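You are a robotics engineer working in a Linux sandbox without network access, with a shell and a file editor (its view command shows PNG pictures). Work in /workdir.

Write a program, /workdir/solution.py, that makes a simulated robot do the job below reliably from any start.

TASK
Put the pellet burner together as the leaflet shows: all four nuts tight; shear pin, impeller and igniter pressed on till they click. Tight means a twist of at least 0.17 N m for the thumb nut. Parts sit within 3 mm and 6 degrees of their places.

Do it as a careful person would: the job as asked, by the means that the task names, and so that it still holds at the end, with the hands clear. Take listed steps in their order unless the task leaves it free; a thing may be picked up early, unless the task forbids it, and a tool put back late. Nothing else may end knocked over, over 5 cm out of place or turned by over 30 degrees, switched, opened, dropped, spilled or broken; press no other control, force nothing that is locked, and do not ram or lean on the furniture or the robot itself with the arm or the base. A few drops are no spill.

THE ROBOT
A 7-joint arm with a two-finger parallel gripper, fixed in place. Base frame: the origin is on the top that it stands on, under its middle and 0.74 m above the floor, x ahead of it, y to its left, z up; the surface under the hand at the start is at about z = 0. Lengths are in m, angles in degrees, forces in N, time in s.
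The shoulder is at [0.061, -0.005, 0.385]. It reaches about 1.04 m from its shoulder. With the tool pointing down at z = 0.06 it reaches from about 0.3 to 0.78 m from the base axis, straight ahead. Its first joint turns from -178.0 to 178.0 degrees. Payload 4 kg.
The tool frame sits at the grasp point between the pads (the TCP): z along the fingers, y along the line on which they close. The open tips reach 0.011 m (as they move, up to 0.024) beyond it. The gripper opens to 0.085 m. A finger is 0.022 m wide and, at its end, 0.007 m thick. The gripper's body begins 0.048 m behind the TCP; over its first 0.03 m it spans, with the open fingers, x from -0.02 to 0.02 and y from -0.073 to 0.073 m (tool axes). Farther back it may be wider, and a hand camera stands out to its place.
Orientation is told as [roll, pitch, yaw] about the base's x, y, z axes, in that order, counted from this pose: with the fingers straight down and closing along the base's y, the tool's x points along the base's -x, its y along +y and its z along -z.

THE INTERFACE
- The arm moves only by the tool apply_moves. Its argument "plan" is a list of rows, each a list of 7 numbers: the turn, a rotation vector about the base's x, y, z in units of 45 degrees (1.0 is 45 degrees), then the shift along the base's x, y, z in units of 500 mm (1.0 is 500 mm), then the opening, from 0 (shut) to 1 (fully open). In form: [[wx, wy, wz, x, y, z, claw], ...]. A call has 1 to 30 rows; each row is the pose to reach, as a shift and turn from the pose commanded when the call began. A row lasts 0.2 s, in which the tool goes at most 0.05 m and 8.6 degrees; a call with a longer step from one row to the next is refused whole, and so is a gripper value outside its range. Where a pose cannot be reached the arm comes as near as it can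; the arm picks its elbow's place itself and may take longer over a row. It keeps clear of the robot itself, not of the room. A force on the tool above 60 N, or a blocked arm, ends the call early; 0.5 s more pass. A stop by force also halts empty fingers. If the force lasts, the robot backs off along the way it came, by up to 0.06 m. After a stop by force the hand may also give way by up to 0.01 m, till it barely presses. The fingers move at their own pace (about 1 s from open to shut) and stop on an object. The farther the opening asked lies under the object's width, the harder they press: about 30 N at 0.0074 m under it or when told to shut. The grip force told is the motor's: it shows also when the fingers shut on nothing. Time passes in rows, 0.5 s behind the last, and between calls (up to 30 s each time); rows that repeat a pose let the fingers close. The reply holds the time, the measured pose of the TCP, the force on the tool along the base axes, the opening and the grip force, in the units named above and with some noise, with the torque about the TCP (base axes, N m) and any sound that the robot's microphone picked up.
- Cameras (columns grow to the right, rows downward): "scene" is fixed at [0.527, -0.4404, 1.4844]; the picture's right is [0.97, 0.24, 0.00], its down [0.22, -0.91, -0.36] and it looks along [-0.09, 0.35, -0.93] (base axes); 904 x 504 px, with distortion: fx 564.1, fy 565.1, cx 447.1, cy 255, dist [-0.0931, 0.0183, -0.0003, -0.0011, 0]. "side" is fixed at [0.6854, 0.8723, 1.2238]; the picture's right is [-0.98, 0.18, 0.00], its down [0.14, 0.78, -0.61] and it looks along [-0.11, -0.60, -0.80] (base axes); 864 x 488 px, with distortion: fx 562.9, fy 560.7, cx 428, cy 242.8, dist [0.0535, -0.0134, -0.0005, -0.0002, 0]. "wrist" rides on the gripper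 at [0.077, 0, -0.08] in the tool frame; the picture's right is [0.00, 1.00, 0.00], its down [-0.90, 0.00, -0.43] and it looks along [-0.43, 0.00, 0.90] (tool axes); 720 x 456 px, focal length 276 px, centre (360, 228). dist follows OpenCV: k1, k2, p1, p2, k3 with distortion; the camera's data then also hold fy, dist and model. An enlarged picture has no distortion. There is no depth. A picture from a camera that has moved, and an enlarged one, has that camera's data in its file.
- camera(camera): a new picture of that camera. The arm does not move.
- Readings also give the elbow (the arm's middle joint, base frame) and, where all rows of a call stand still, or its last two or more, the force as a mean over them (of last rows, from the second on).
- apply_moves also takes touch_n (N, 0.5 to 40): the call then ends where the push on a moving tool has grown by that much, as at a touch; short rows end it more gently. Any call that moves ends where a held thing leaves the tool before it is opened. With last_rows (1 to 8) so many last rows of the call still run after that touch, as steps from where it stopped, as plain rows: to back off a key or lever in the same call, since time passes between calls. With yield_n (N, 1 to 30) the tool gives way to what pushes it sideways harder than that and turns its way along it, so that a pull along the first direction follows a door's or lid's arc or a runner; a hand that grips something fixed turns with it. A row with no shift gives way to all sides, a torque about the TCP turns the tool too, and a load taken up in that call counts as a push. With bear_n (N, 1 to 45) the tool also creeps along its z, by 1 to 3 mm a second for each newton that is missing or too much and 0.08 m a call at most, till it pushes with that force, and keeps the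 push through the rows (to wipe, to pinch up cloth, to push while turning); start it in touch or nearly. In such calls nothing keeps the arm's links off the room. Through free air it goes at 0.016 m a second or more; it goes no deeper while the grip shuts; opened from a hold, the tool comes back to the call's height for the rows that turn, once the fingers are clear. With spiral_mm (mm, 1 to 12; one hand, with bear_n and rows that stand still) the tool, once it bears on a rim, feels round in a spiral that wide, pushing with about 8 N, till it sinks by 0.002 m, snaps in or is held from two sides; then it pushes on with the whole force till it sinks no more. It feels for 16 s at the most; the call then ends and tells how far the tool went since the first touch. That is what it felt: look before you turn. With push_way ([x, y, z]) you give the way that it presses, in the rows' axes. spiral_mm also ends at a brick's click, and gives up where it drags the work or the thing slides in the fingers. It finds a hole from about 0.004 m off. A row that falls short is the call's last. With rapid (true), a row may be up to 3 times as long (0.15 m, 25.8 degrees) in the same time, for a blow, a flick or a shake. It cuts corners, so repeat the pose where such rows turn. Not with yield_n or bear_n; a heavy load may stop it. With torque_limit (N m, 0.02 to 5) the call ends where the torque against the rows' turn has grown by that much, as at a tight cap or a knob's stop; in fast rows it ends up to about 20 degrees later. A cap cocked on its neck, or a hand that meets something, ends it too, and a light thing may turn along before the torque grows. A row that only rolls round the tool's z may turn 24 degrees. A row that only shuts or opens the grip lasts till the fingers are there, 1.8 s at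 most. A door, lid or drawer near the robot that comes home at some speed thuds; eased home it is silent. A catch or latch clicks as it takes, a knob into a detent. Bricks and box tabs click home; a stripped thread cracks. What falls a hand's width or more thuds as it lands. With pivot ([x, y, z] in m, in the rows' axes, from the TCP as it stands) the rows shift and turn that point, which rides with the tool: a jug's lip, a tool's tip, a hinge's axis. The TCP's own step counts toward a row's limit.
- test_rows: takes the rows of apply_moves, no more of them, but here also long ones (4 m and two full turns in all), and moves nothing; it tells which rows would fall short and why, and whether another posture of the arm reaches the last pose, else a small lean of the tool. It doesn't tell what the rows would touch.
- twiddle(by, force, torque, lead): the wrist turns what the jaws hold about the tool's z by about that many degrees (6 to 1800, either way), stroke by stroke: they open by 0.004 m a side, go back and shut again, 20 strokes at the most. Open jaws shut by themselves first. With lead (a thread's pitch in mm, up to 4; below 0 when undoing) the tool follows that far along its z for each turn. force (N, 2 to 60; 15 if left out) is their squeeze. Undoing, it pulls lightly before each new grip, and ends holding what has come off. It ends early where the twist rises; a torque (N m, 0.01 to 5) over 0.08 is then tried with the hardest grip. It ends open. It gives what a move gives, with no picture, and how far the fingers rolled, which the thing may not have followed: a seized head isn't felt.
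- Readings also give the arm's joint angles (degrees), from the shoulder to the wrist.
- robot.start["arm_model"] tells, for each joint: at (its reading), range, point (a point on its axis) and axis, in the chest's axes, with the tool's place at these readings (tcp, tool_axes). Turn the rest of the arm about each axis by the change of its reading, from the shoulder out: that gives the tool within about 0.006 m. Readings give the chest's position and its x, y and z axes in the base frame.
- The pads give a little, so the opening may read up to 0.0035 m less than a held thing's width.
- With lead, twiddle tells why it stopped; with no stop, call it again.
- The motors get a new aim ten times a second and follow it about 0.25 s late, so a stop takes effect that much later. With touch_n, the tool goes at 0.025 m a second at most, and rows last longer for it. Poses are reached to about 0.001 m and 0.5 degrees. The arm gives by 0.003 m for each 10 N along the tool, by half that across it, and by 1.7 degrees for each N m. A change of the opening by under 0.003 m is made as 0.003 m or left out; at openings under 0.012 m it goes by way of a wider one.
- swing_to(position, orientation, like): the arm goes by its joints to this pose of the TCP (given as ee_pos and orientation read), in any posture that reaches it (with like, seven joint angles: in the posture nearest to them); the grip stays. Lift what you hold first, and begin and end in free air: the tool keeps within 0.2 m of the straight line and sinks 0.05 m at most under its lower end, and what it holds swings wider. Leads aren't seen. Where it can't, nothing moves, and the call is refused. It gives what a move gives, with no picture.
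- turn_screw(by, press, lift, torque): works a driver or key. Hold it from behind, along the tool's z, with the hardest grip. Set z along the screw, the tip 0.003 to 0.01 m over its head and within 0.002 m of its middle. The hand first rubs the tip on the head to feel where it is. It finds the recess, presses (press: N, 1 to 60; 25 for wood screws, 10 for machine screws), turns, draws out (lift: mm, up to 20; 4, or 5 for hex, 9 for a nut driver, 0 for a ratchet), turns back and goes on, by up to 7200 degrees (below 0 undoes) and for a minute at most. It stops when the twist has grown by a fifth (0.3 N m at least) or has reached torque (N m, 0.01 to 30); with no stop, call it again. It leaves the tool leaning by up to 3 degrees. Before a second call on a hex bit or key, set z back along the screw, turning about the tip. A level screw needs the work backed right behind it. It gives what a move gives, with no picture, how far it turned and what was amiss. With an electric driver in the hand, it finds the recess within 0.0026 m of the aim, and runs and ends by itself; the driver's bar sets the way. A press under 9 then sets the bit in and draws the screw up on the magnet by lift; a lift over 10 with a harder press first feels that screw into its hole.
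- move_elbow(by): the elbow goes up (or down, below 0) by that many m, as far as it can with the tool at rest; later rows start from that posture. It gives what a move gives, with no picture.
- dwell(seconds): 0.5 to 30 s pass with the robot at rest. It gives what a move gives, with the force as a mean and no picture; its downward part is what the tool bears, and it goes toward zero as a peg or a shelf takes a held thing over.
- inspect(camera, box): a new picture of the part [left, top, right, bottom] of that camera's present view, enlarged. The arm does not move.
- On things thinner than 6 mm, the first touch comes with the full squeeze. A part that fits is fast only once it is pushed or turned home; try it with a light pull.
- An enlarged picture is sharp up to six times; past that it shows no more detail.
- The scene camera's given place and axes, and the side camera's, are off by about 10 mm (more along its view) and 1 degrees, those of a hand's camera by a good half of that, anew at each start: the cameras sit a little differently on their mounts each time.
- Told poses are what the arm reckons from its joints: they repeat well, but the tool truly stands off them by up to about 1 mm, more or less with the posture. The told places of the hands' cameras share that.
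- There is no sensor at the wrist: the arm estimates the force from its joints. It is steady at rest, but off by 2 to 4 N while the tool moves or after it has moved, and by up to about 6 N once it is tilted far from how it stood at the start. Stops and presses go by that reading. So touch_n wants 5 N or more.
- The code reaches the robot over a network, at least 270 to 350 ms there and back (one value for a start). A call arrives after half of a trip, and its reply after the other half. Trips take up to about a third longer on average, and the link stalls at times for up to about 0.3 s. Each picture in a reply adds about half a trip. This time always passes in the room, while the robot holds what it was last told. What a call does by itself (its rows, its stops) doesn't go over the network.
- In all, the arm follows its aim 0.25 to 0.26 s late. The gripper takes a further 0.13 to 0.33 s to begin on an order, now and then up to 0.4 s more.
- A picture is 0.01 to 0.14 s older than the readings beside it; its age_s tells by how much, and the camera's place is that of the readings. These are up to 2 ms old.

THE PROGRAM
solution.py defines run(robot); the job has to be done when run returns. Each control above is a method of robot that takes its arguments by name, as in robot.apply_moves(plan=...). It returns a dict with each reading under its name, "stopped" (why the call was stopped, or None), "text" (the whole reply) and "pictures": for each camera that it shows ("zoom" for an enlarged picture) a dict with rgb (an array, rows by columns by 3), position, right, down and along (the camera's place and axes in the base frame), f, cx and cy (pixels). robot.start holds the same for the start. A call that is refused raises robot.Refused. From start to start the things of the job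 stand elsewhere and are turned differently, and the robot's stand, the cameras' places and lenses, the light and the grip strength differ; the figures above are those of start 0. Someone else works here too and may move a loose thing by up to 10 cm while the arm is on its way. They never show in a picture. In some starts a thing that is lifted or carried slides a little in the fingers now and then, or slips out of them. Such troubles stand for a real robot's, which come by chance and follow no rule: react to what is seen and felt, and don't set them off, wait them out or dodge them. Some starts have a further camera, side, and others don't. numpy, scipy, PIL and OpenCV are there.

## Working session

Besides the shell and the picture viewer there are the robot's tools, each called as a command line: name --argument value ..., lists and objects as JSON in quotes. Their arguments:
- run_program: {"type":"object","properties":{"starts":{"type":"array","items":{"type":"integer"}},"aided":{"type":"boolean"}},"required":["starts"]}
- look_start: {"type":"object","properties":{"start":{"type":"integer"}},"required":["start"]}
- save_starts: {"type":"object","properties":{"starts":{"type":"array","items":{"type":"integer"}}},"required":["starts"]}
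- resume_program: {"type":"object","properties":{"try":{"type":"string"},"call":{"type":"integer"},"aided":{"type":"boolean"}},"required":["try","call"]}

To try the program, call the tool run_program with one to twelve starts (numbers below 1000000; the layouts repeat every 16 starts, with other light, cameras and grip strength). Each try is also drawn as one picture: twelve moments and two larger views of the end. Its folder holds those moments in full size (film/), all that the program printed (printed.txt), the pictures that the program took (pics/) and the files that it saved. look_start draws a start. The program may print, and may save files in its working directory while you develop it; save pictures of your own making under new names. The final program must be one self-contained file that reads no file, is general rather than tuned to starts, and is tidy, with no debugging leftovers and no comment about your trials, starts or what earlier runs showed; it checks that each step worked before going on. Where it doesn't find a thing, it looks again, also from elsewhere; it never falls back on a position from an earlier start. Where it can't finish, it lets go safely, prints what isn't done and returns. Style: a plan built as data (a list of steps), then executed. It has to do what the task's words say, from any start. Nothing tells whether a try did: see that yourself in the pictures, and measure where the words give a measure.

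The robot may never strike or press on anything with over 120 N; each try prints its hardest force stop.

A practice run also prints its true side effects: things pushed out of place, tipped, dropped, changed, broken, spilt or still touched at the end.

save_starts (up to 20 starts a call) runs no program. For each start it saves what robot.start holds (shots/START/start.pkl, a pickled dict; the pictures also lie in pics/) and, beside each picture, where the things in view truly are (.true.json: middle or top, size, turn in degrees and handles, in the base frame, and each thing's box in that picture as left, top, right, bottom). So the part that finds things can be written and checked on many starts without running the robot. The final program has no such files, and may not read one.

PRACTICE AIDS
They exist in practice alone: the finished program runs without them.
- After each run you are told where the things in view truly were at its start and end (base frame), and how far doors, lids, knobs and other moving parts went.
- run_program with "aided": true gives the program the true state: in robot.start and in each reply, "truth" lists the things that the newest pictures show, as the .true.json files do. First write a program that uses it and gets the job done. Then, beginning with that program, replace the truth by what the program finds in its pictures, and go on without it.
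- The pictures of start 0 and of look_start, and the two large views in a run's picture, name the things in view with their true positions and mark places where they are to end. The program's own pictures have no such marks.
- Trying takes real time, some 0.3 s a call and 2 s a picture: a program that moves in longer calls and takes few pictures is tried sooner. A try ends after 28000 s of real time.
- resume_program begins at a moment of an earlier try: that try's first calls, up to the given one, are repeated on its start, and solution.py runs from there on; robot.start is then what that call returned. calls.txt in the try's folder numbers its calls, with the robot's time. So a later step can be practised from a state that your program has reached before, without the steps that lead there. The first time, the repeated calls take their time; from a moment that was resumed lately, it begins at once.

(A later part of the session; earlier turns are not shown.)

```bash
cd /workdir; cat src/f_bench.py
```

```text
# ---------------------------------------------------------------- what is where, and what the arm would touch

@dataclass(eq=False)
class Thing:
    kind: Kind
    pose: np.ndarray
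    score: float = 1.0
    seated: np.ndarray = None      # its pose on the chassis once it is fitted

    @property
    def body(self):
        return self.kind.model, self.pose

    @property
    def middle(self):
        return apply(self.pose, self.kind.model.middle)

    @property
    def corners(self):
        return apply(self.pose, self.kind.model.wire)


CORNER_PICKS = np.array(list(itertools.product((0, 1), (2, 3), (4, 5))))


def gap(boxes, frame, bodies, most):
    """The least distance, up to most, from boxes (rows of x0, x1, y0, y1, z0, z1 in frame) to (model, pose) pairs."""
    low, high = boxes[:, 0::2], boxes[:, 1::2]
    outer_low, outer_high = low.min(0) - most, high.max(0) + most
    corners, back = boxes[:, CORNER_PICKS].reshape(-1, 3), inverse(frame)
    for model, T in bodies:
        M = back @ T
        middle = apply(M, model.middle)
        if np.linalg.norm(middle - np.clip(middle, outer_low, outer_high)) > model.radius:
            continue
        most = min(most, model.distance(apply(inverse(M), corners)).min())
        points = apply(M, model.wire)
        points = points[np.all((points > outer_low) & (points < outer_high), axis=1)][:, None]
        if len(points):
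            over = np.maximum(low - points, points - high)
            most = min(most, (np.linalg.norm(np.maximum(over, 0), axis=2) + np.minimum(over.max(2), 0)).min())
    return most


def bounds(model):
    return np.stack([model.wire.min(0), model.wire.max(0)], 1).reshape(1, 6)


class Bench:
    def __init__(self, kinematics, chassis):
        self.kinematics, self.chassis, self.leaflet, self.things = kinematics, chassis, None, []

    def named(self, name, fitted=False):
        return [thing for thing in self.things if thing.kind.name == name and (thing.seated is not None) == fitted]

    @property
    def table(self):
        return shifted(self.chassis, -self.chassis[2, 3] * UP)

    def loose(self):
        return [thing for thing in self.things if thing.seated is None]

    def place_chassis(self, T):
        self.chassis = T
        for thing in self.things:
            if thing.seated is not None:
                thing.pose = T @ thing.seated

    def furniture(self):
        return [(CHASSIS, self.chassis), (BASE, np.eye(4))] + [(LEAFLET, self.leaflet)] * (self.leaflet is not None)

    def bodies(self, but=()):
        return self.furniture() + [thing.body for thing in self.things if thing not in but]

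    def obstacles(self, but=()):
        handles = [(MUG_HANDLE, mug.pose) for mug in self.named('mug')]
        return self.bodies(but) + handles + [(ROOM, self.table)]

    def spots(self, step):
        """Places on the table within the arm's reach."""
        spots = apply(self.table, grid(0.64, 0.43, 0, step=step) + [0, 0.012, 0])
        return spots[np.linalg.norm(spots - self.kinematics.shoulder, axis=1) < 1.08]

    def hand_gap(self, tool, opening, but=(), most=0.008):
        return gap(hand_boxes(opening) * MM, tool, self.obstacles(but), most)

    def arm_gap(self, tool):
        """How far the upper arm and the forearm stay from what is tall."""
        joints = self.kinematics.forward(self.kinematics.posture(tool))[1]
        points = dotted(joints[[1, 3]], joints[[3, 5]], 0.02)
        tall = [(ROOM, self.table), (MAST, np.eye(4))] + self.furniture()[2:]
        return min(model.distance(apply(inverse(T), points)).min() for model, T in tall) - ARM_RADIUS


# ---------------------------------------------------------------- choosing a hold

LEANS = np.unique(np.outer([1, -1], [0, 2, 5, 8, 12, 16, *range(20, 60, 5), *range(60, 181, 10)]))
PAD_HALF_WIDTH = 11.0
STROKE_PLAY = 0.009  # by which the fingers open between two strokes on a nut
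STROKE_STEP = 15     # degrees between the poses of a stroke
STEEPEST = 0.56      # cosine of the farthest that the fingers may lean from straight down


@dataclass
class Hold:
    """The tool's pose in a part's frame before and after the pads shut, and the width of the part there."""
    coming: np.ndarray
    tool: np.ndarray
    width: float
    cost: float = 0.0


def tool_tilt(T):
    return 180 - tilt_of(T)


def pad_place(grip, lean, height, down):
    """How far aside and how deep (mm) the pads go, their tips above the ground and the part's lowest free place."""
    aside, sine, cosine = np.array([0, -4, 4, -7, 7, -9, 9]), np.sin(np.radians(lean)), np.cos(np.radians(lean))
    needed = grip.span * abs(sine)
    depth = height - PAD_HALF_WIDTH * abs(down[0]) + aside * down[0] - abs(down[1]) * (grip.width / 2 + 12)
    depth = np.minimum(depth / down[2], max(grip.depth, needed))
    if abs(lean) <= 45 or grip.span:
        corner = PAD_HALF_WIDTH * abs(sine) + aside * sine
        depth = np.minimum(depth, (max(grip.depth, needed) - corner) / max(abs(cosine), 0.1))
        depth[depth * abs(cosine) + corner < needed - 1] = 0
    best = np.argmax(np.minimum(depth, 5) + 0.2 * depth - 0.25 * abs(aside))
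    return aside[best], depth[best]


def possible_holds(thing, rolled):
    """The holds that come square on to the thing, or those that come rolled."""
    ground, holds = thing.corners[:, 2].min(), []
    for grip in thing.kind.grips:
        rolls = [roll for roll in range(-grip.roll, grip.roll + 1, 6) if bool(roll) == rolled]
        for frame, side, slide, roll in itertools.product(grip.frames, grip.headings, grip.slides, rolls):
            centre, leaning = (grip.centre + slide * heading(side + 90)) * MM, turn(roll * heading(side + 90))
            upward = (thing.pose @ frame)[2, :3] @ leaning
            height = (apply(thing.pose @ frame, centre)[2] - ground) / MM - 1.9
            for lean in LEANS[abs(LEANS) <= grip.lean] if abs(upward @ heading(side)) < 0.75 else ():
                square_on = hand_pose(centre, side + 90, lean)[:3, :3]
                down = -upward @ square_on
                aside, depth = pad_place(grip, lean, height, down) if down[2] > STEEPEST else (0, 0)
                if depth > 0.8:
                    reach = pose([-aside * MM, 0, depth * MM - tip_reach(grip.width * MM)])
                    coming, tool = (frame @ pose(centre, R) @ reach for R in (leaning @ square_on, square_on))
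                    cost = (min(abs(lean), 180 - abs(lean)) + tool_tilt(thing.pose @ coming)) / 24 + abs(roll) / 6
                    holds.append(Hold(coming, tool, grip.width * MM, grip.cost + cost + abs(slide) / 25))
    return holds


def backed(tool, distance):
    return shifted(tool, -distance * tool[:3, 2])


def hover_over(thing, tool):
    """The tool drawn back along its fingers until it has the thing in full view."""
    reach = (thing.corners - tool[:3, 3]) @ tool[:3, 2]
    return backed(tool, max(0.06, 0.045 - reach.min()))


def pick_cost(bench, thing, hold, margin=0.8 * MM):
    """What speaks against taking the thing with this hold, and the opening to come with."""
    tool = thing.pose @ hold.coming
    hover = hover_over(thing, tool)
    cost = max(map(bench.kinematics.lift_strain, (tool, hover)))
    if np.isfinite(cost) and bench.arm_gap(tool) > 0.01:
        if gap(hand_boxes(hold.width + 3 * MM) * MM, thing.pose @ hold.tool, [thing.body], MM) < margin - MM:
            return np.inf, None
        for extra, play in enumerate((7, 4.5, 2.5, 1.2)):
            opening = min(hold.width + 2 * (play + angle_between(hold.coming, hold.tool) * hold.width * 5) * MM, FULL_OPENING)
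            least = bench.hand_gap(tool, opening, [thing])
            if least > margin and gap(hand_boxes(opening) * MM, tool, [thing.body], MM) > margin - 0.3 * MM:
                way = min(bench.hand_gap(between(tool, hover, share), opening, [thing]) for share in (0.25, 0.5, 0.75, 1))
                if way > margin + max(3.2 - 1.5 * extra, 0) * MM:
                    return cost + (0, 0.7, 2.5, 8)[extra] + max(0, 5 - way / MM) / 4, opening
    return np.inf, None


def set_cost(bench, thing, tool, width):
    """What speaks against letting go of the thing with the tool there, and the opening for it."""
    kinematics, coming = bench.kinematics, [shifted(tool, height * UP) for height in (0, 0.012, 0.03, 0.06)]
    cost = max(kinematics.lift_strain(tool), kinematics.strain(backed(tool, 0.045)), kinematics.strain(coming[-1]))
    if np.isinf(cost) or bench.arm_gap(tool) < 0.01:
        return np.inf, None
    down, best = min(bench.hand_gap(T, width, [thing]) for T in coming), (np.inf, None)
    for extra, play in enumerate((5, 2.5) if down > -MM else ()):
        if cost + 0.7 * extra < best[0]:
            opening = min(width + 2 * play * MM, FULL_OPENING)
            least = min(down, *(bench.hand_gap(backed(tool, back), opening, [thing]) for back in (0, 0.015, 0.04))) / MM
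            total = cost + 0.7 * extra + max(0, 4 - least) ** 2 / 7 + steep((least + 1) / 2)
            best = (total, opening) if total < best[0] else best
    return best


def cheapest(options, further_cost, best=None):
    """Of (cost, option) pairs, the (cost, option, detail) that is cheapest with its further cost, unless best is."""
    for cost, option in sorted(options, key=lambda pair: pair[0]):
        if best and cost >= best[0]:
            break
        more, detail = further_cost(option)
        if cost + more < (best[0] if best else np.inf):
            best = (cost + more, option, detail)
    return best


def best_rest(kind, hold):
    """How a part that is held so is best let go on the table, to lie as nearly upright as can be; and the cost of that."""
    hand = apply(hold.tool, (hand_boxes(hold.width + 0.01) * MM)[:, CORNER_PICKS].reshape(-1, 3))
    options = []
    for rest in kind.rests:
        T = min((rest @ alike for alike in kind.alike), key=lambda T: tool_tilt(T @ hold.tool))
        short = max(0.0, tool_tilt(T @ hold.tool) - 50)
        T = pose(rotation=turn(short * unit(np.cross(UP, (T @ hold.tool)[:3, 2])))) @ T
        T = shifted(T, -apply(T, kind.model.middle) * [1, 1, 0] - apply(T, kind.model.wire)[:, 2].min() * UP)
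        fall = max(0.0, 1.0 - apply(T, hand)[:, 2].min() / MM)
        if short < (42 if 45 < tilt_of(rest) < 135 else 3) and fall < 8:
            cost = tilt_of(rest) / 5 + tool_tilt(T @ hold.tool) / 12 + short / 4 + fall
            options.append((cost, shifted(T, fall * MM * UP), short + fall < 1))
    return min(options, key=lambda option: option[0], default=(np.inf, None, False))


def crowding(bench, thing, spots):
    """What speaks against having the thing at each of these spots of the table."""
    others = bench.obstacles([thing])[:-1]
    free = np.min([other.distance(apply(inverse(T), spots + 0.004 * UP)) for other, T in others], 0)
    edge = np.min([0.65, 0.42] - np.abs(apply(inverse(bench.chassis), spots)[:, :2]), axis=1)
    radius = np.linalg.norm((spots - bench.kinematics.shoulder)[:, :2], axis=1)
    return np.abs(radius - 0.48) / 0.15 + np.maximum(thing.kind.model.radius + 0.07 - np.minimum(free, edge - 0.04), 0) / 0.02


def free_round(bench, thing, T):
    """How far the thing, at pose T, would be from everything but the table."""
    return gap(bounds(thing.kind.model), shifted(T, 2 * MM * UP), bench.obstacles([thing])[:-1], 0.02)


def parking_place(bench, thing, hold, rest, next_holds):
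    """A pose like rest on the table, clear of everything and in easy reach, from where the thing can be taken with one
    of the next holds, if there are any; and the opening to let go with."""
    spots = bench.spots(0.03)
    costs = crowding(bench, thing, spots) + np.linalg.norm(spots - thing.middle, axis=1)
    options = [(costs[k], pose(spots[k], yaw=yaw) @ rest) for k in np.argsort(costs)[:80:2] for yaw in range(0, 360, 30)]

    def cost_of(T):
        cost, opening = set_cost(bench, thing, T @ hold.tool, hold.width)
        if np.isinf(cost) or free_round(bench, thing, T) < 0.015:
            return np.inf, None
        thing.pose = T
        taken = any(pick_cost(bench, thing, other)[0] < 2 for other in next_holds)
        return cost + 5 * (bool(next_holds) and not taken), opening

    best = cheapest(options, cost_of)
    if best is None:
        raise Trouble(f'there is no room to lay the {thing.kind.name} down')
    return best[1:]


# ---------------------------------------------------------------- working with the finger tips

def fingertip_poses(bench, point):
    """Poses of the shut hand with the lowest edge of its tips at the point, and what speaks against each."""
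    bearing = bench.kinematics.bearing(point)
    for side, lean in itertools.product(range(-120, 121, 30), (0, -6, -12, -20, -30, 12, 25)):
        tool = hand_pose(point, bearing + side, lean) @ pose([np.sign(lean) * PAD_HALF_WIDTH * MM, 0, -tip_reach(0)])
        yield abs(lean) / 10 + bench.kinematics.lift_strain(tool), tool


def best_push(bench, thing):
    """The tool's pose at the start of a push that takes the thing to a freer place, and the shift of that push."""
    options, low = [], thing.corners[:, 2].min()
    for angle, length in itertools.product(range(0, 360, 20), (0.035, 0.07)):
        way = heading(angle)
        gaps = [free_round(bench, thing, shifted(thing.pose, share * length * way)) for share in (0.35, 0.7, 1)]
        if min(gaps) > 0 and gaps[-1] > 5 * MM:
            behind = thing.middle + (((thing.corners - thing.middle) @ way).min() - 0.018) * way
            crowded = crowding(bench, thing, (thing.middle + length * way)[None] * [1, 1, 0])[0]
            for cost, tool in fingertip_poses(bench, np.r_[behind[:2], low + 4 * MM]):
                options.append((crowded + cost / 2, (tool, (length + 0.006) * way)))

    def cost_of(option):
        tool, shift = option
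        coming = min(bench.hand_gap(backed(tool, distance), 0) for distance in (0, 0.02, 0.04, 0.08))
        clear = coming > 2 * MM and min(bench.hand_gap(shifted(tool, share * shift), 0, [thing]) for share in (0.5, 1)) > 2 * MM
        return bench.kinematics.strain(shifted(tool, shift)) if clear and bench.arm_gap(tool) > 0.01 else np.inf, None

    best = cheapest(options, cost_of)
    if best is None:
        raise Trouble(f'the {thing.kind.name} can be neither held nor pushed')
    return best[1]


def best_stroke(bench, nut):
    """The poses of the tool along the longest clockwise stroke that it can give the nut."""
    grip = nut.kind.grips[0]
    head, best = apply(nut.pose, np.array(grip.centre) * MM), (0, None)
    for lean, side in itertools.product(range(0, 30, 4), (0, -30, 30, -60, 60)):
        reach = pose([0, 0, 6 * MM - tip_reach(grip.width * MM)])
        arc = [hand_pose(head, bench.kinematics.bearing(head) + side + angle, -lean) @ reach
               for angle in range(75, -76, -STROKE_STEP)]
        if 10 - lean / 4 > best[0]:
            free = [max(map(bench.kinematics.strain, (T, backed(T, 0.03)))) < 2.5
                    and bench.hand_gap(shifted(T, -7 * MM * UP), grip.width * MM + STROKE_PLAY, [nut]) > 2 * MM for T in arc]
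            for good, run in itertools.groupby(zip(free, arc), key=lambda pair: pair[0]):
                poses = [T for _, T in run]
                if good and len(poses) > 2 and len(poses) - 1 - lean / 4 > best[0]:
                    best = (len(poses) - 1 - lean / 4, poses[:len(poses) - 1 + len(poses) % 2])
    if best[1] is None:
        raise Trouble('there is no room to turn the nut')
    return best[1]
```

```bash
cd /workdir; cat src/h_scout.py; cat dev/z_log.py dev/z_torque.py dev/z_which.py dev/z_short.py dev/build.sh dev/lg.sh
```

```text
# ---------------------------------------------------------------- looking

SURE, LIKELY, POSSIBLE = 0.8, 0.62, 0.3      # scores of a match
STATION_HEIGHT = 0.48


def overlap(one, other):
    """Whether two things would take up the same room."""
    if np.linalg.norm(one.middle - other.middle) > one.kind.model.radius + other.kind.model.radius:
        return False
    if {one.kind.name, other.kind.name} in ({'auger', 'rest'}, {'stand', 'pin'}, {'stand', 'igniter'}):
        return False
    outlines = [cv2.convexHull(np.float32(thing.corners[:, :2] / MM)) for thing in (one, other)]
    return cv2.intersectConvexConvex(*outlines)[0] > 0.3 * min(map(cv2.contourArea, outlines))


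def variants(kind, T):
    """The turns that a thing may have which was found at pose T: one on its side is easily mistaken end for end."""
    centre = apply(T, np.array(kind.balance or (0, 0, 0)) * MM)
    if kind.rolls:
        return [turned(T @ pose(rotation=turn([roll, 0, 0])), yaw * UP, centre) for roll in range(0, 360, 45) for yaw in range(-9, 10, 3)]
    yaws = range(0, 360, 6) if 20 < tilt_of(T) < 160 else (0, -4, 4, -8, 8) if kind.period else (0,)
    return [turned(T, yaw * UP, centre) for yaw in yaws]


def screwed(kind, T):
    """All poses of the auger on the line of pose T, either way round, but for a shift along it."""
    centre = pose(np.array(kind.balance) * MM)
    return [T @ centre @ pose(rotation=turn([roll, 0, 0])) @ pose(yaw=flip) @ inverse(centre)
            for flip in (0, 180) for roll in range(0, 360, 10)]


class Scout:
    """Finds the chassis and the things round it, and keeps their poses true."""

    def __init__(self, hand):
        self.hand, self.kinematics = hand, hand.kinematics
        self.bench, self.leads, self.stations, self.in_stand = None, [], [], set(IN_STAND)

    def station(self, bearing, radius, lean=25.5):
        return hand_pose(self.kinematics.shoulder * [1, 1, 0] + radius * heading(bearing) + STATION_HEIGHT * UP, bearing, lean)

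    def set_up(self):
        """Finds the chassis, and from several pictures of it how the camera sits on its mount."""
        hand, first = self.hand, self.kinematics.bearing(self.hand.tool[:3, 3])
        inward = -35 if first > 0 else 35
        for T in [self.station(first + k * inward, *spot) for spot in ((0.36, 16), (0.46, 25.5)) for k in (0, 1, 2)]:
            hand.swing(T)
            hand.go([T])
            view = hand.look()
            chassis, score = find_chassis(view)
            if score > 0.48:
                self.bench = hand.bench = Bench(self.kinematics, pose([*chassis[:2, 3], DECK * MM], yaw=yaw_of(chassis)))
                if self.calibrate([view]):
                    return
        raise Trouble('the chassis was not found')

    def calibrate(self, views):
        hand, guess = self.hand, self.bench.chassis
        bearing = self.kinematics.bearing(guess[:3, 3])
        fits = [fit_chassis(views[0], guess, 0.028)]
        for side, height in ((-100, 0.27), (0, 0.2), (100, 0.22), (50, 0.3), (-50, 0.22), (0, 0.32)):
            hand.travel(self.kinematics.within_reach(hand_pose([*guess[:2, 3], height], bearing + side)))
            view = hand.look()
            T = fit_chassis(view, guess, 0.028)
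            hit, seen = match(CHASSIS, T, [view])
            if hit > 0.5 and seen > 0.55:
                views, fits = views + [view], fits + [T]
            if len(views) == 4:
                self.bench.chassis, hand.mount = calibrate(views, fits)
                return True
        return False

    def missing(self):
        counts = {kind: kind.count - sum(thing.kind is kind for thing in self.bench.things) for kind in KINDS.values()}
        return [kind for kind, count in counts.items() if count > 0 and kind.name not in self.in_stand]

    def model_of(self, kind):
        return filled_stand(self.in_stand) if kind.name == 'stand' else kind.model

    def next_stations(self):
        """Places to look from, not used before, that together show the whole table."""
        bench, spots = self.bench, self.bench.spots(0.04) + 0.015 * UP
        spots = spots[np.min([model.distance(apply(inverse(T), spots)) for model, T in bench.furniture()], 0) > 0.015]
        options = []
        for bearing, radius, lean in itertools.product(range(-120, 121, 10), (0.3, 0.42, 0.55), (25.5, 10)):
            T = self.station(bearing, radius, lean)
            fresh = all(apart(T, used) > 0.07 for used in self.stations)
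            at_ease = np.isfinite(self.kinematics.strain(T)) and self.kinematics.posture(T)[1] > -12
            if fresh and at_ease and self.hand.room(T) >= TRAVEL_ROOM:
                camera = Camera(T @ WRIST_CAMERA, self.hand.mount, FULL_OPENING)
                near = np.linalg.norm((spots - camera.eye)[:, :2], axis=1) < 0.42
                options.append((T, near & camera.inside(camera.project(spots), 25) & camera.sees(spots, bench.furniture())))
        chosen, unseen = [], np.ones(len(spots), bool)
        while options and len(chosen) < 5:
            T, shown = max(options, key=lambda option: (option[1] & unseen).sum())
            if (shown & unseen).sum() < 8:
                break
            chosen.append(T)
            unseen &= ~shown
        self.stations += chosen
        return sorted(chosen, key=lambda T: self.kinematics.bearing(T[:3, 3]))

    def note_leads(self, view, centre, reach, fallen):
        """Notes where in the view, within reach of centre, each missing thing may lie; if it may have fallen,
        then also on its side or on the chassis."""
        bench, others = self.bench, self.bench.bodies()

        def shown(spots, cover):
            spots = spots[view.inside(view.project(spots), 5)]
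            return spots[~mask_at(view.covered(cover + [view.fingers]), view.project(spots + 0.015 * UP))]

        spots = shown(bench.spots(0.004), others)
        if len(spots) < 100:
            return
        masks = colour_masks(view, spots[::len(spots) // 500 + 1])
        if fallen:
            spots = np.vstack([spots, shown(apply(bench.chassis, grid(0.18, 0.097, 0, step=0.004)), others[1:])])
        spots = spots[np.linalg.norm((spots - centre)[:, :2], axis=1) < reach]
        for kind in self.missing():
            rests = [shifted(kind.rests[0], 3 * MM * UP)] if kind.rolls else kind.rests if fallen else kind.rests[:1]
            for rest in rests:
                found = search(kind, self.model_of(kind), rest, view, masks, spots, others)
                self.leads += [Thing(kind, T, score - tilt_of(rest) / 2000) for score, T in found if score > POSSIBLE]

    def follow_leads(self):
        """Takes the best leads for true; a doubtful one only after a closer look."""
        leads, self.leads, refuted = sorted(self.leads, key=lambda lead: -lead.score), [], []
        for lead in leads:
            doubts = [other for other in refuted if other.kind is lead.kind]
            if lead.kind not in self.missing() or any(overlap(lead, other) for other in self.bench.things + doubts):
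                continue
            if lead.score < SURE and lead.kind.name in ('rest', 'mug'):
                if lead.score > LIKELY:
                    self.admit(lead)
            elif lead.score >= SURE or (len(doubts) < 3 and self.visit(lead)):
                self.admit(lead)
            else:
                refuted.append(lead)

    def admit(self, thing):
        self.bench.things.append(thing)
        if thing.kind.name == 'stand':
            self.bench.things += [Thing(KINDS[name], thing.pose @ IN_STAND[name]) for name in sorted(self.in_stand)]

    def visit(self, thing, attempt=0):
        self.hand.travel(self.hand.viewpoint(thing.middle, 0.26, attempt))
        return self.refit(thing, self.hand.look(thing.corners, 0.02), 8 * MM) > LIKELY

    def resting_poses(self, thing, eye):
        """The poses, near its present one and on the same line of sight, in which a thing can lie at rest."""
        if thing.kind.name in self.in_stand:
            yield thing.pose
        elif not thing.kind.rolls:
            on_chassis = CHASSIS.distance((apply(inverse(self.bench.chassis), thing.middle) * [1, 1, 0])[None])[0] <= MM
            for rest in thing.kind.rests:
                up = max((thing.pose[:3, :3] @ (rest @ alike)[2, :3] for alike in thing.kind.alike), key=lambda up: up[2])
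                angle, sight = np.degrees(np.arccos(min(up[2], 1))), thing.middle - eye
                if angle < 30:
                    T = turned(thing.pose, angle * unit(np.cross(up, UP)), thing.middle)
                    yield shifted(T, sight * (on_chassis * DECK * MM - apply(T, thing.kind.model.wire)[:, 2].min()) / sight[2])

    def best_fit(self, kind, guesses, shifts, stray, view, others):
        """The best (score, pose) that comes of the guesses, each moved by one of the shifts."""
        model, trials, fits = self.model_of(kind), [], []
        for T in guesses:
            scores = scan(model, T, shifts, view, 1.2 * MM, model.radius / 20, others)
            trials.append((scores.max(), shifted(T, shifts[scores.argmax()])))
        for _, T in sorted(trials, key=lambda trial: -trial[0])[:len(trials) // 8 + 1][:8]:
            T = refine(model, T, [view], stray, (3, 2, 1.5, 1, 1), others, turn(yaw_of(T) * UP))
            hit, seen = match(model, T, [view], others)
            sunk = max(0.0, -2 - apply(T, model.wire)[:, 2].min() / MM)
            fits.append((hit / kind.usual * min(1, seen / 0.5) - sunk / 12, T))
        return max(fits, key=lambda fit: fit[0])

    def fit_near(self, thing, view, reach):
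        """The best (score, pose) of a lying thing within reach of its present pose."""
        kind, shifts = thing.kind, grid(reach, reach, 0, step=1.5 * MM)
        others = self.bench.furniture() if kind.name == 'stand' else self.bench.bodies([thing])
        resting, free = spread(3, 3, 0.4, 0.4, 0.4, 4), spread(3, 3, 2, 4 + 8 * kind.rolls, 4, 4)
        fits = [self.best_fit(kind, variants(kind, T), shifts, resting, view, others) for T in self.resting_poses(thing, view.eye)]
        score, T = max(fits, key=lambda fit: fit[0], default=(-np.inf, None))
        if score < SURE and kind.grips:
            fit = self.best_fit(kind, variants(kind, thing.pose), shifts, free, view, others)
            score, T = fit if fit[0] > score + 0.1 else (score, T)
        if kind.rolls:
            along = grid(0.04, 0, 0, step=0.5 * MM) @ T[:3, :3].T
            score, T = max((score, T), self.best_fit(kind, screwed(kind, T), along, free, view, others), key=lambda fit: fit[0])
        return score, T

    def refit(self, thing, view, reach):
        """Fits a lying thing anew within about reach of its pose, and tells how well it matches."""
        score, T = self.fit_near(thing, view, reach)
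        if score < SURE:
            score, T = max((score, T), self.fit_near(thing, view, 2 * reach), key=lambda fit: fit[0])
        thing.score, thing.pose = score, T if score > LIKELY else thing.pose
        return score

    def needed(self):
        return [kind for kind in self.missing() if kind.name not in ('rest', 'mug')]

    def survey(self, fallen=False):
        """Looks over the whole table, from new places each time, until all parts are found."""
        self.stations = []
        for attempt in range(3):
            views = []
            for T in self.next_stations():
                with contextlib.suppress(Trouble):
                    self.hand.travel(T)
                    views.append(self.hand.panorama())
            if self.bench.leaflet is None and views:
                self.bench.leaflet = find_leaflet(self.bench.chassis, views)
            while views:
                self.note_leads(views[-1], views.pop().eye, 0.55, fallen or attempt == 2)
            self.follow_leads()
            if not self.needed():
                return
        raise Trouble('not found: ' + ', '.join(kind.name for kind in self.needed()))

    def forget(self, thing):
        """Gives a thing up for lost, with the stand and all in it if it is one of these."""
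        names = self.in_stand | {'stand'}
        lost = [other for other in self.bench.things if other.kind.name in names] if thing.kind.name in names else [thing]
        self.bench.things = [other for other in self.bench.things if other not in lost]

    def look_round(self, place):
        """Finds anew what is missing or has been moved: round this place first, then everywhere."""
        place = place * [1, 1, 0]
        for attempt in range(2):
            self.hand.travel(self.hand.viewpoint(place, 0.36, attempt))
            view = self.hand.panorama()
            for thing in self.bench.loose():
                near = np.linalg.norm((thing.middle - place)[:2]) < 0.22 and thing.kind.name not in self.in_stand
                shown = view.sees(thing.corners, self.bench.bodies([thing])).mean() > 0.8
                if near and shown and self.refit(thing, view, 4 * MM) < LIKELY:
                    self.forget(thing)
            self.note_leads(view, place, 0.3, True)
            self.leads += [Thing(KINDS[name], stand.pose @ T, POSSIBLE)
                           for stand in self.bench.named('stand') for name, T in IN_STAND.items()]
            self.follow_leads()
            if not self.needed():
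                return
        self.survey(True)

    def find_again(self, thing):
        name = thing.kind.name
        if name in self.in_stand:
            self.in_stand.remove(name)
            if not self.visit(self.bench.named('stand')[0]):
                self.in_stand.add(name)
        self.forget(thing)
        self.look_round(thing.middle)

    def follow_up(self, thing):
        """Finds out from here how a thing lies that has just been let go or pushed, and looks for it if it is gone."""
        if self.refit(thing, self.hand.look(thing.corners, 0.02), 12 * MM) < LIKELY:
            self.find_again(thing)
import resource, time, traceback, pickle
np.set_printoptions(precision=2, suppress=True, linewidth=200)
_LOG = open('log.txt', 'w')
_NAMES = {'fire pot': 'pot', 'flame spreader': 'spreader', 'combustion fan': 'fan', 'fan guard': 'guard', 'auger motor': 'motor', 'nylon bearing': 'bearing', 'auger': 'auger', 'auger cover': 'cover', 'pellet funnel': 'funnel', 'thumb nut': 'nut', 'cooling impeller': 'impeller', 'igniter rod': 'igniter', 'shear pin': 'pin'}
_S = dict(n=0, pic=0, truth=[], t=0)
def log(*a):
    print(f"[{_S['n']} {_S['t']:.0f}s]", *a, file=_LOG, flush=True)
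def _show(T):
    r = turn_of(pose(yaw=-yaw_of(T)) @ T)
    return f"({T[0,3]*1e3:.1f} {T[1,3]*1e3:.1f} {T[2,3]*1e3:.1f} | {np.round(r[:2] if abs(r[2]) < 0.1 else r, 1)} {yaw_of(T):.1f})"
def _diff(A, B): return f"d{(A[:3,3]-B[:3,3])*1e3} r{turn_of(A@inverse(B))}"
def _vs(thing):
    c = [t for t in _S['truth'] if _NAMES.get(t['name']) == thing.kind.name]
    if not c: return ''
    t = min(c, key=lambda t: np.linalg.norm(thing.middle - t['centre']))
    return f"vs-truth {(thing.middle - t['centre'])*1e3} yaw {wrap(yaw_of(thing.pose)-t['yaw'], thing.kind.period or 1):.0f} tilt {t['tilt']}"
class _Robot:
    def __init__(s, r): s.r, s.start, s.Refused = r, r.start, r.Refused
    def __getattr__(s, name):
        def f(**kw):
            _S['n'] += 1
            try: rep = getattr(s.r, name)(**kw)
            except s.Refused as e:
                _S['n'] -= 1; log('REFUSED', name, str(e)[:300]); raise
            if rep.get('truth'): _S['truth'] = rep['truth']['things'] if isinstance(rep['truth'], dict) else rep['truth']
            if 't' in rep: _S['t'] = rep['t']
            if 'ee_pos' in rep:
                opts = {k: v for k, v in kw.items() if k not in ('plan', 'position', 'orientation', 'like')}
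                extra = [l for l in rep['text'].split('\n') if l.split(':')[0] not in ('t', 'ee_pos', 'orientation', 'force', 'moment', 'grip_width', 'grip_force', 'joint angles', 'elbow', 'chest position', 'chest axes', 'truth', "joints allow a turn about the tool's z of") and l.strip()]
                log('   .', name, len(kw.get('plan', [])) or '', opts or '', 'p', (np.array(rep['ee_pos']) * 1e3).round(1), 'F', np.round(rep['force'], 0), 'Mz %.2f' % rep['moment'][2], 'w %.1f' % (rep['grip_width'] * 1e3), 'g %.0f' % rep['grip_force'], 'q', np.round(rep['joint angles']).astype(int), 'STOP' if rep['stopped'] else '', ' | '.join(extra).replace('; the commanded pose now lies on the row\'s line, as far along as the tool got', '').replace('the force on the tool changed by as much as was asked', 'touch')[:600])
            return rep
        return f
def _wrap(cls, name, after=None, before=None):
    old = getattr(cls, name)
    def new(self, *a, **k):
        t0 = time.process_time()
        b = before(self, *a, **k) if before else None
        try: r = old(self, *a, **k)
        except Trouble as e:
            raise
        if after: log(name, after(self, r, b, *a, **k), '' if time.process_time() - t0 < 2 else 'cpu %.0f' % (time.process_time() - t0))
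        return r
    setattr(cls, name, new)
_wrap(Scout, 'set_up', lambda s, r, b: f"{_show(s.bench.chassis)} mount {s.hand.mount[:3,3]*1e3} {turn_of(s.hand.mount)}")
_wrap(Scout, 'survey', lambda s, r, b, *a: f"stations {len(s.stations)} " + ' '.join(f"{t.kind.name}:{t.score:.2f}" for t in s.bench.things))
_wrap(Scout, 'look_round', lambda s, r, b, t: str(t*1e3))
_wrap(Scout, 'refit', lambda s, r, b, t, *a: f"{t.kind.name} {r:.2f} {_show(t.pose)} {_diff(t.pose, b)} {_vs(t)}", lambda s, t, *a: t.pose)
_wrap(Fitter, 'choose', lambda s, r, b: f"== {s.step.part} " + (f"hold {_show(r[1].coming @ inverse(pose(rotation=FINGERS_DOWN)))} w {r[1].width*1e3:.0f} cost {r[1].cost:.1f} open {r[2]*1e3:.0f}" if r else 'NONE'))
_wrap(Fitter, 'gauge', lambda s, r, b, v: f"{_diff(s.hand.in_hand, b)} m {np.round(match(*s.hand.load.body, [v], s.bench.bodies([s.hand.load])), 2)} {_vs(s.hand.load)}", lambda s, v: s.hand.in_hand)
_wrap(Fitter, 'sight_seat', lambda s, r, b, v: f"{_diff(s.seat(), b)} mouth {(s.mouth()-s.seat())[:2,3]*1e3} m {np.round(match(CHASSIS, s.bench.chassis, v, [t.body for t in s.bench.things]), 2)}", lambda s, v: s.seat())
_wrap(Fitter, 'sink', lambda s, r, b, by, *a: f"by {by:.1f} -> {s.height_of(s.hand.load):.1f} off {(s.hand.load.pose - s.seat())[:2,3]*1e3}")
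_wrap(Fitter, 'check', lambda s, r, b, t, th: f"sits {t.kind.name} {t.score:.2f} {_show(inverse(s.bench.chassis) @ t.pose)} {_diff(t.pose, s.seated_like(t))} {_vs(t)}")
_wrap(Fitter, 'push_clear', lambda s, r, b, t: '')
def _snap(s):
    h = s.hand
    if h.load: return
    d = dict(chassis=h.bench.chassis, leaflet=h.bench.leaflet, things=[(t.kind.name, t.pose, t.seated) for t in h.bench.things], mount=h.mount, offset=h.offset,
             in_stand=s.scout.in_stand, kin=dict(h.kinematics.__dict__), opening=h.opening)
    pickle.dump(d, open(f"snap_{_S['n']}.pkl", 'wb')); log('FIT', s.step.part, 'snap', _S['n'])
_wrap(Fitter, 'fit', None, _snap)
_wrap(Fitter, 'screw_down', lambda s, r, b, t: _vs(t))
_wrap(Fitter, 'press_home', lambda s, r, b, t: '')
_wrap(Fitter, 'lay_aside', lambda s, r, b: '')
print = lambda *a, _p=print, **k: _p(*a, **k) if k else (_p(*a), log('PRINT', *a))
_run = run
def run(robot):
    try: _run(_Robot(robot))
    except Exception:
        log(traceback.format_exc()); print(traceback.format_exc()[-600:])
    log('END rss', resource.getrusage(0).ru_maxrss // 1000, 'cpu', int(time.process_time()))
_sd = Fitter.screw_down
def _screw(self, nut):
    _sd(self, nut)
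    if _S.setdefault('nuts', 0) in (0, 3):
        hand = self.hand
        hand.go([backed(hand.aim, -0.025)]); hand.grip(0.0)
        T0, M0, rows = hand.aim, hand.reply['moment'][2], []
        Y0 = hand.tool
        for k in range(1, 13):
            T = turned(T0, -0.6 * k * UP, nut.middle)
            hand.send([T, T, T])
            rows.append(f"{0.6*k:.1f}/{-turn_of(hand.tool @ inverse(Y0))[2]:.1f}/{hand.reply['moment'][2] - M0:.2f}")
            if abs(hand.reply['moment'][2] - M0) > 0.6: break
        M1 = hand.reply['moment'][2]
        hand.grip(0.034)
        log('TORQUE', ' '.join(rows), 'released by %.2f' % (M1 - hand.reply['moment'][2]))
        hand.go([backed(hand.aim, 0.025)])
    _S['nuts'] += 1
Fitter.screw_down = _screw
import os, glob
def _start_no(robot):
    for f in glob.glob('/workdir/shots/*/start.pkl'):
        s = pickle.load(open(f, 'rb'))
        if np.allclose(s['ee_pos'], robot.start['ee_pos'], atol=2e-4): return int(f.split('/')[-2])
_run2 = run
def run(robot):
    k = _start_no(robot); log('START', k, os.getcwd())
    PLAN[:] = _plan_for(k)
    _run2(robot)
PLAN = [s for s in PLAN if s.part not in ('nut', 'fan', 'guard')]
#!/bin/bash
# usage: build.sh [extra dev file ...]   concatenates src/[a-y]_*.py (+ extras) into solution.py
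cd /workdir
python - "$@" <<'PY'
import glob,sys
files=sorted(glob.glob('src/[a-y]_*.py'))+sys.argv[1:]
open('solution.py','w').write('\n\n\n'.join(open(f).read().strip('\n') for f in files)+'\n')
PY
python -m py_compile solution.py && wc -l solution.py
#!/bin/bash
# lg.sh run start [grep -v pattern]: the log without the call lines
grep -v '^\[[0-9]* [0-9]*s\]    \. ' /workdir/runs/$1_start$2/log.txt | cut -c1-${3:-190}
```

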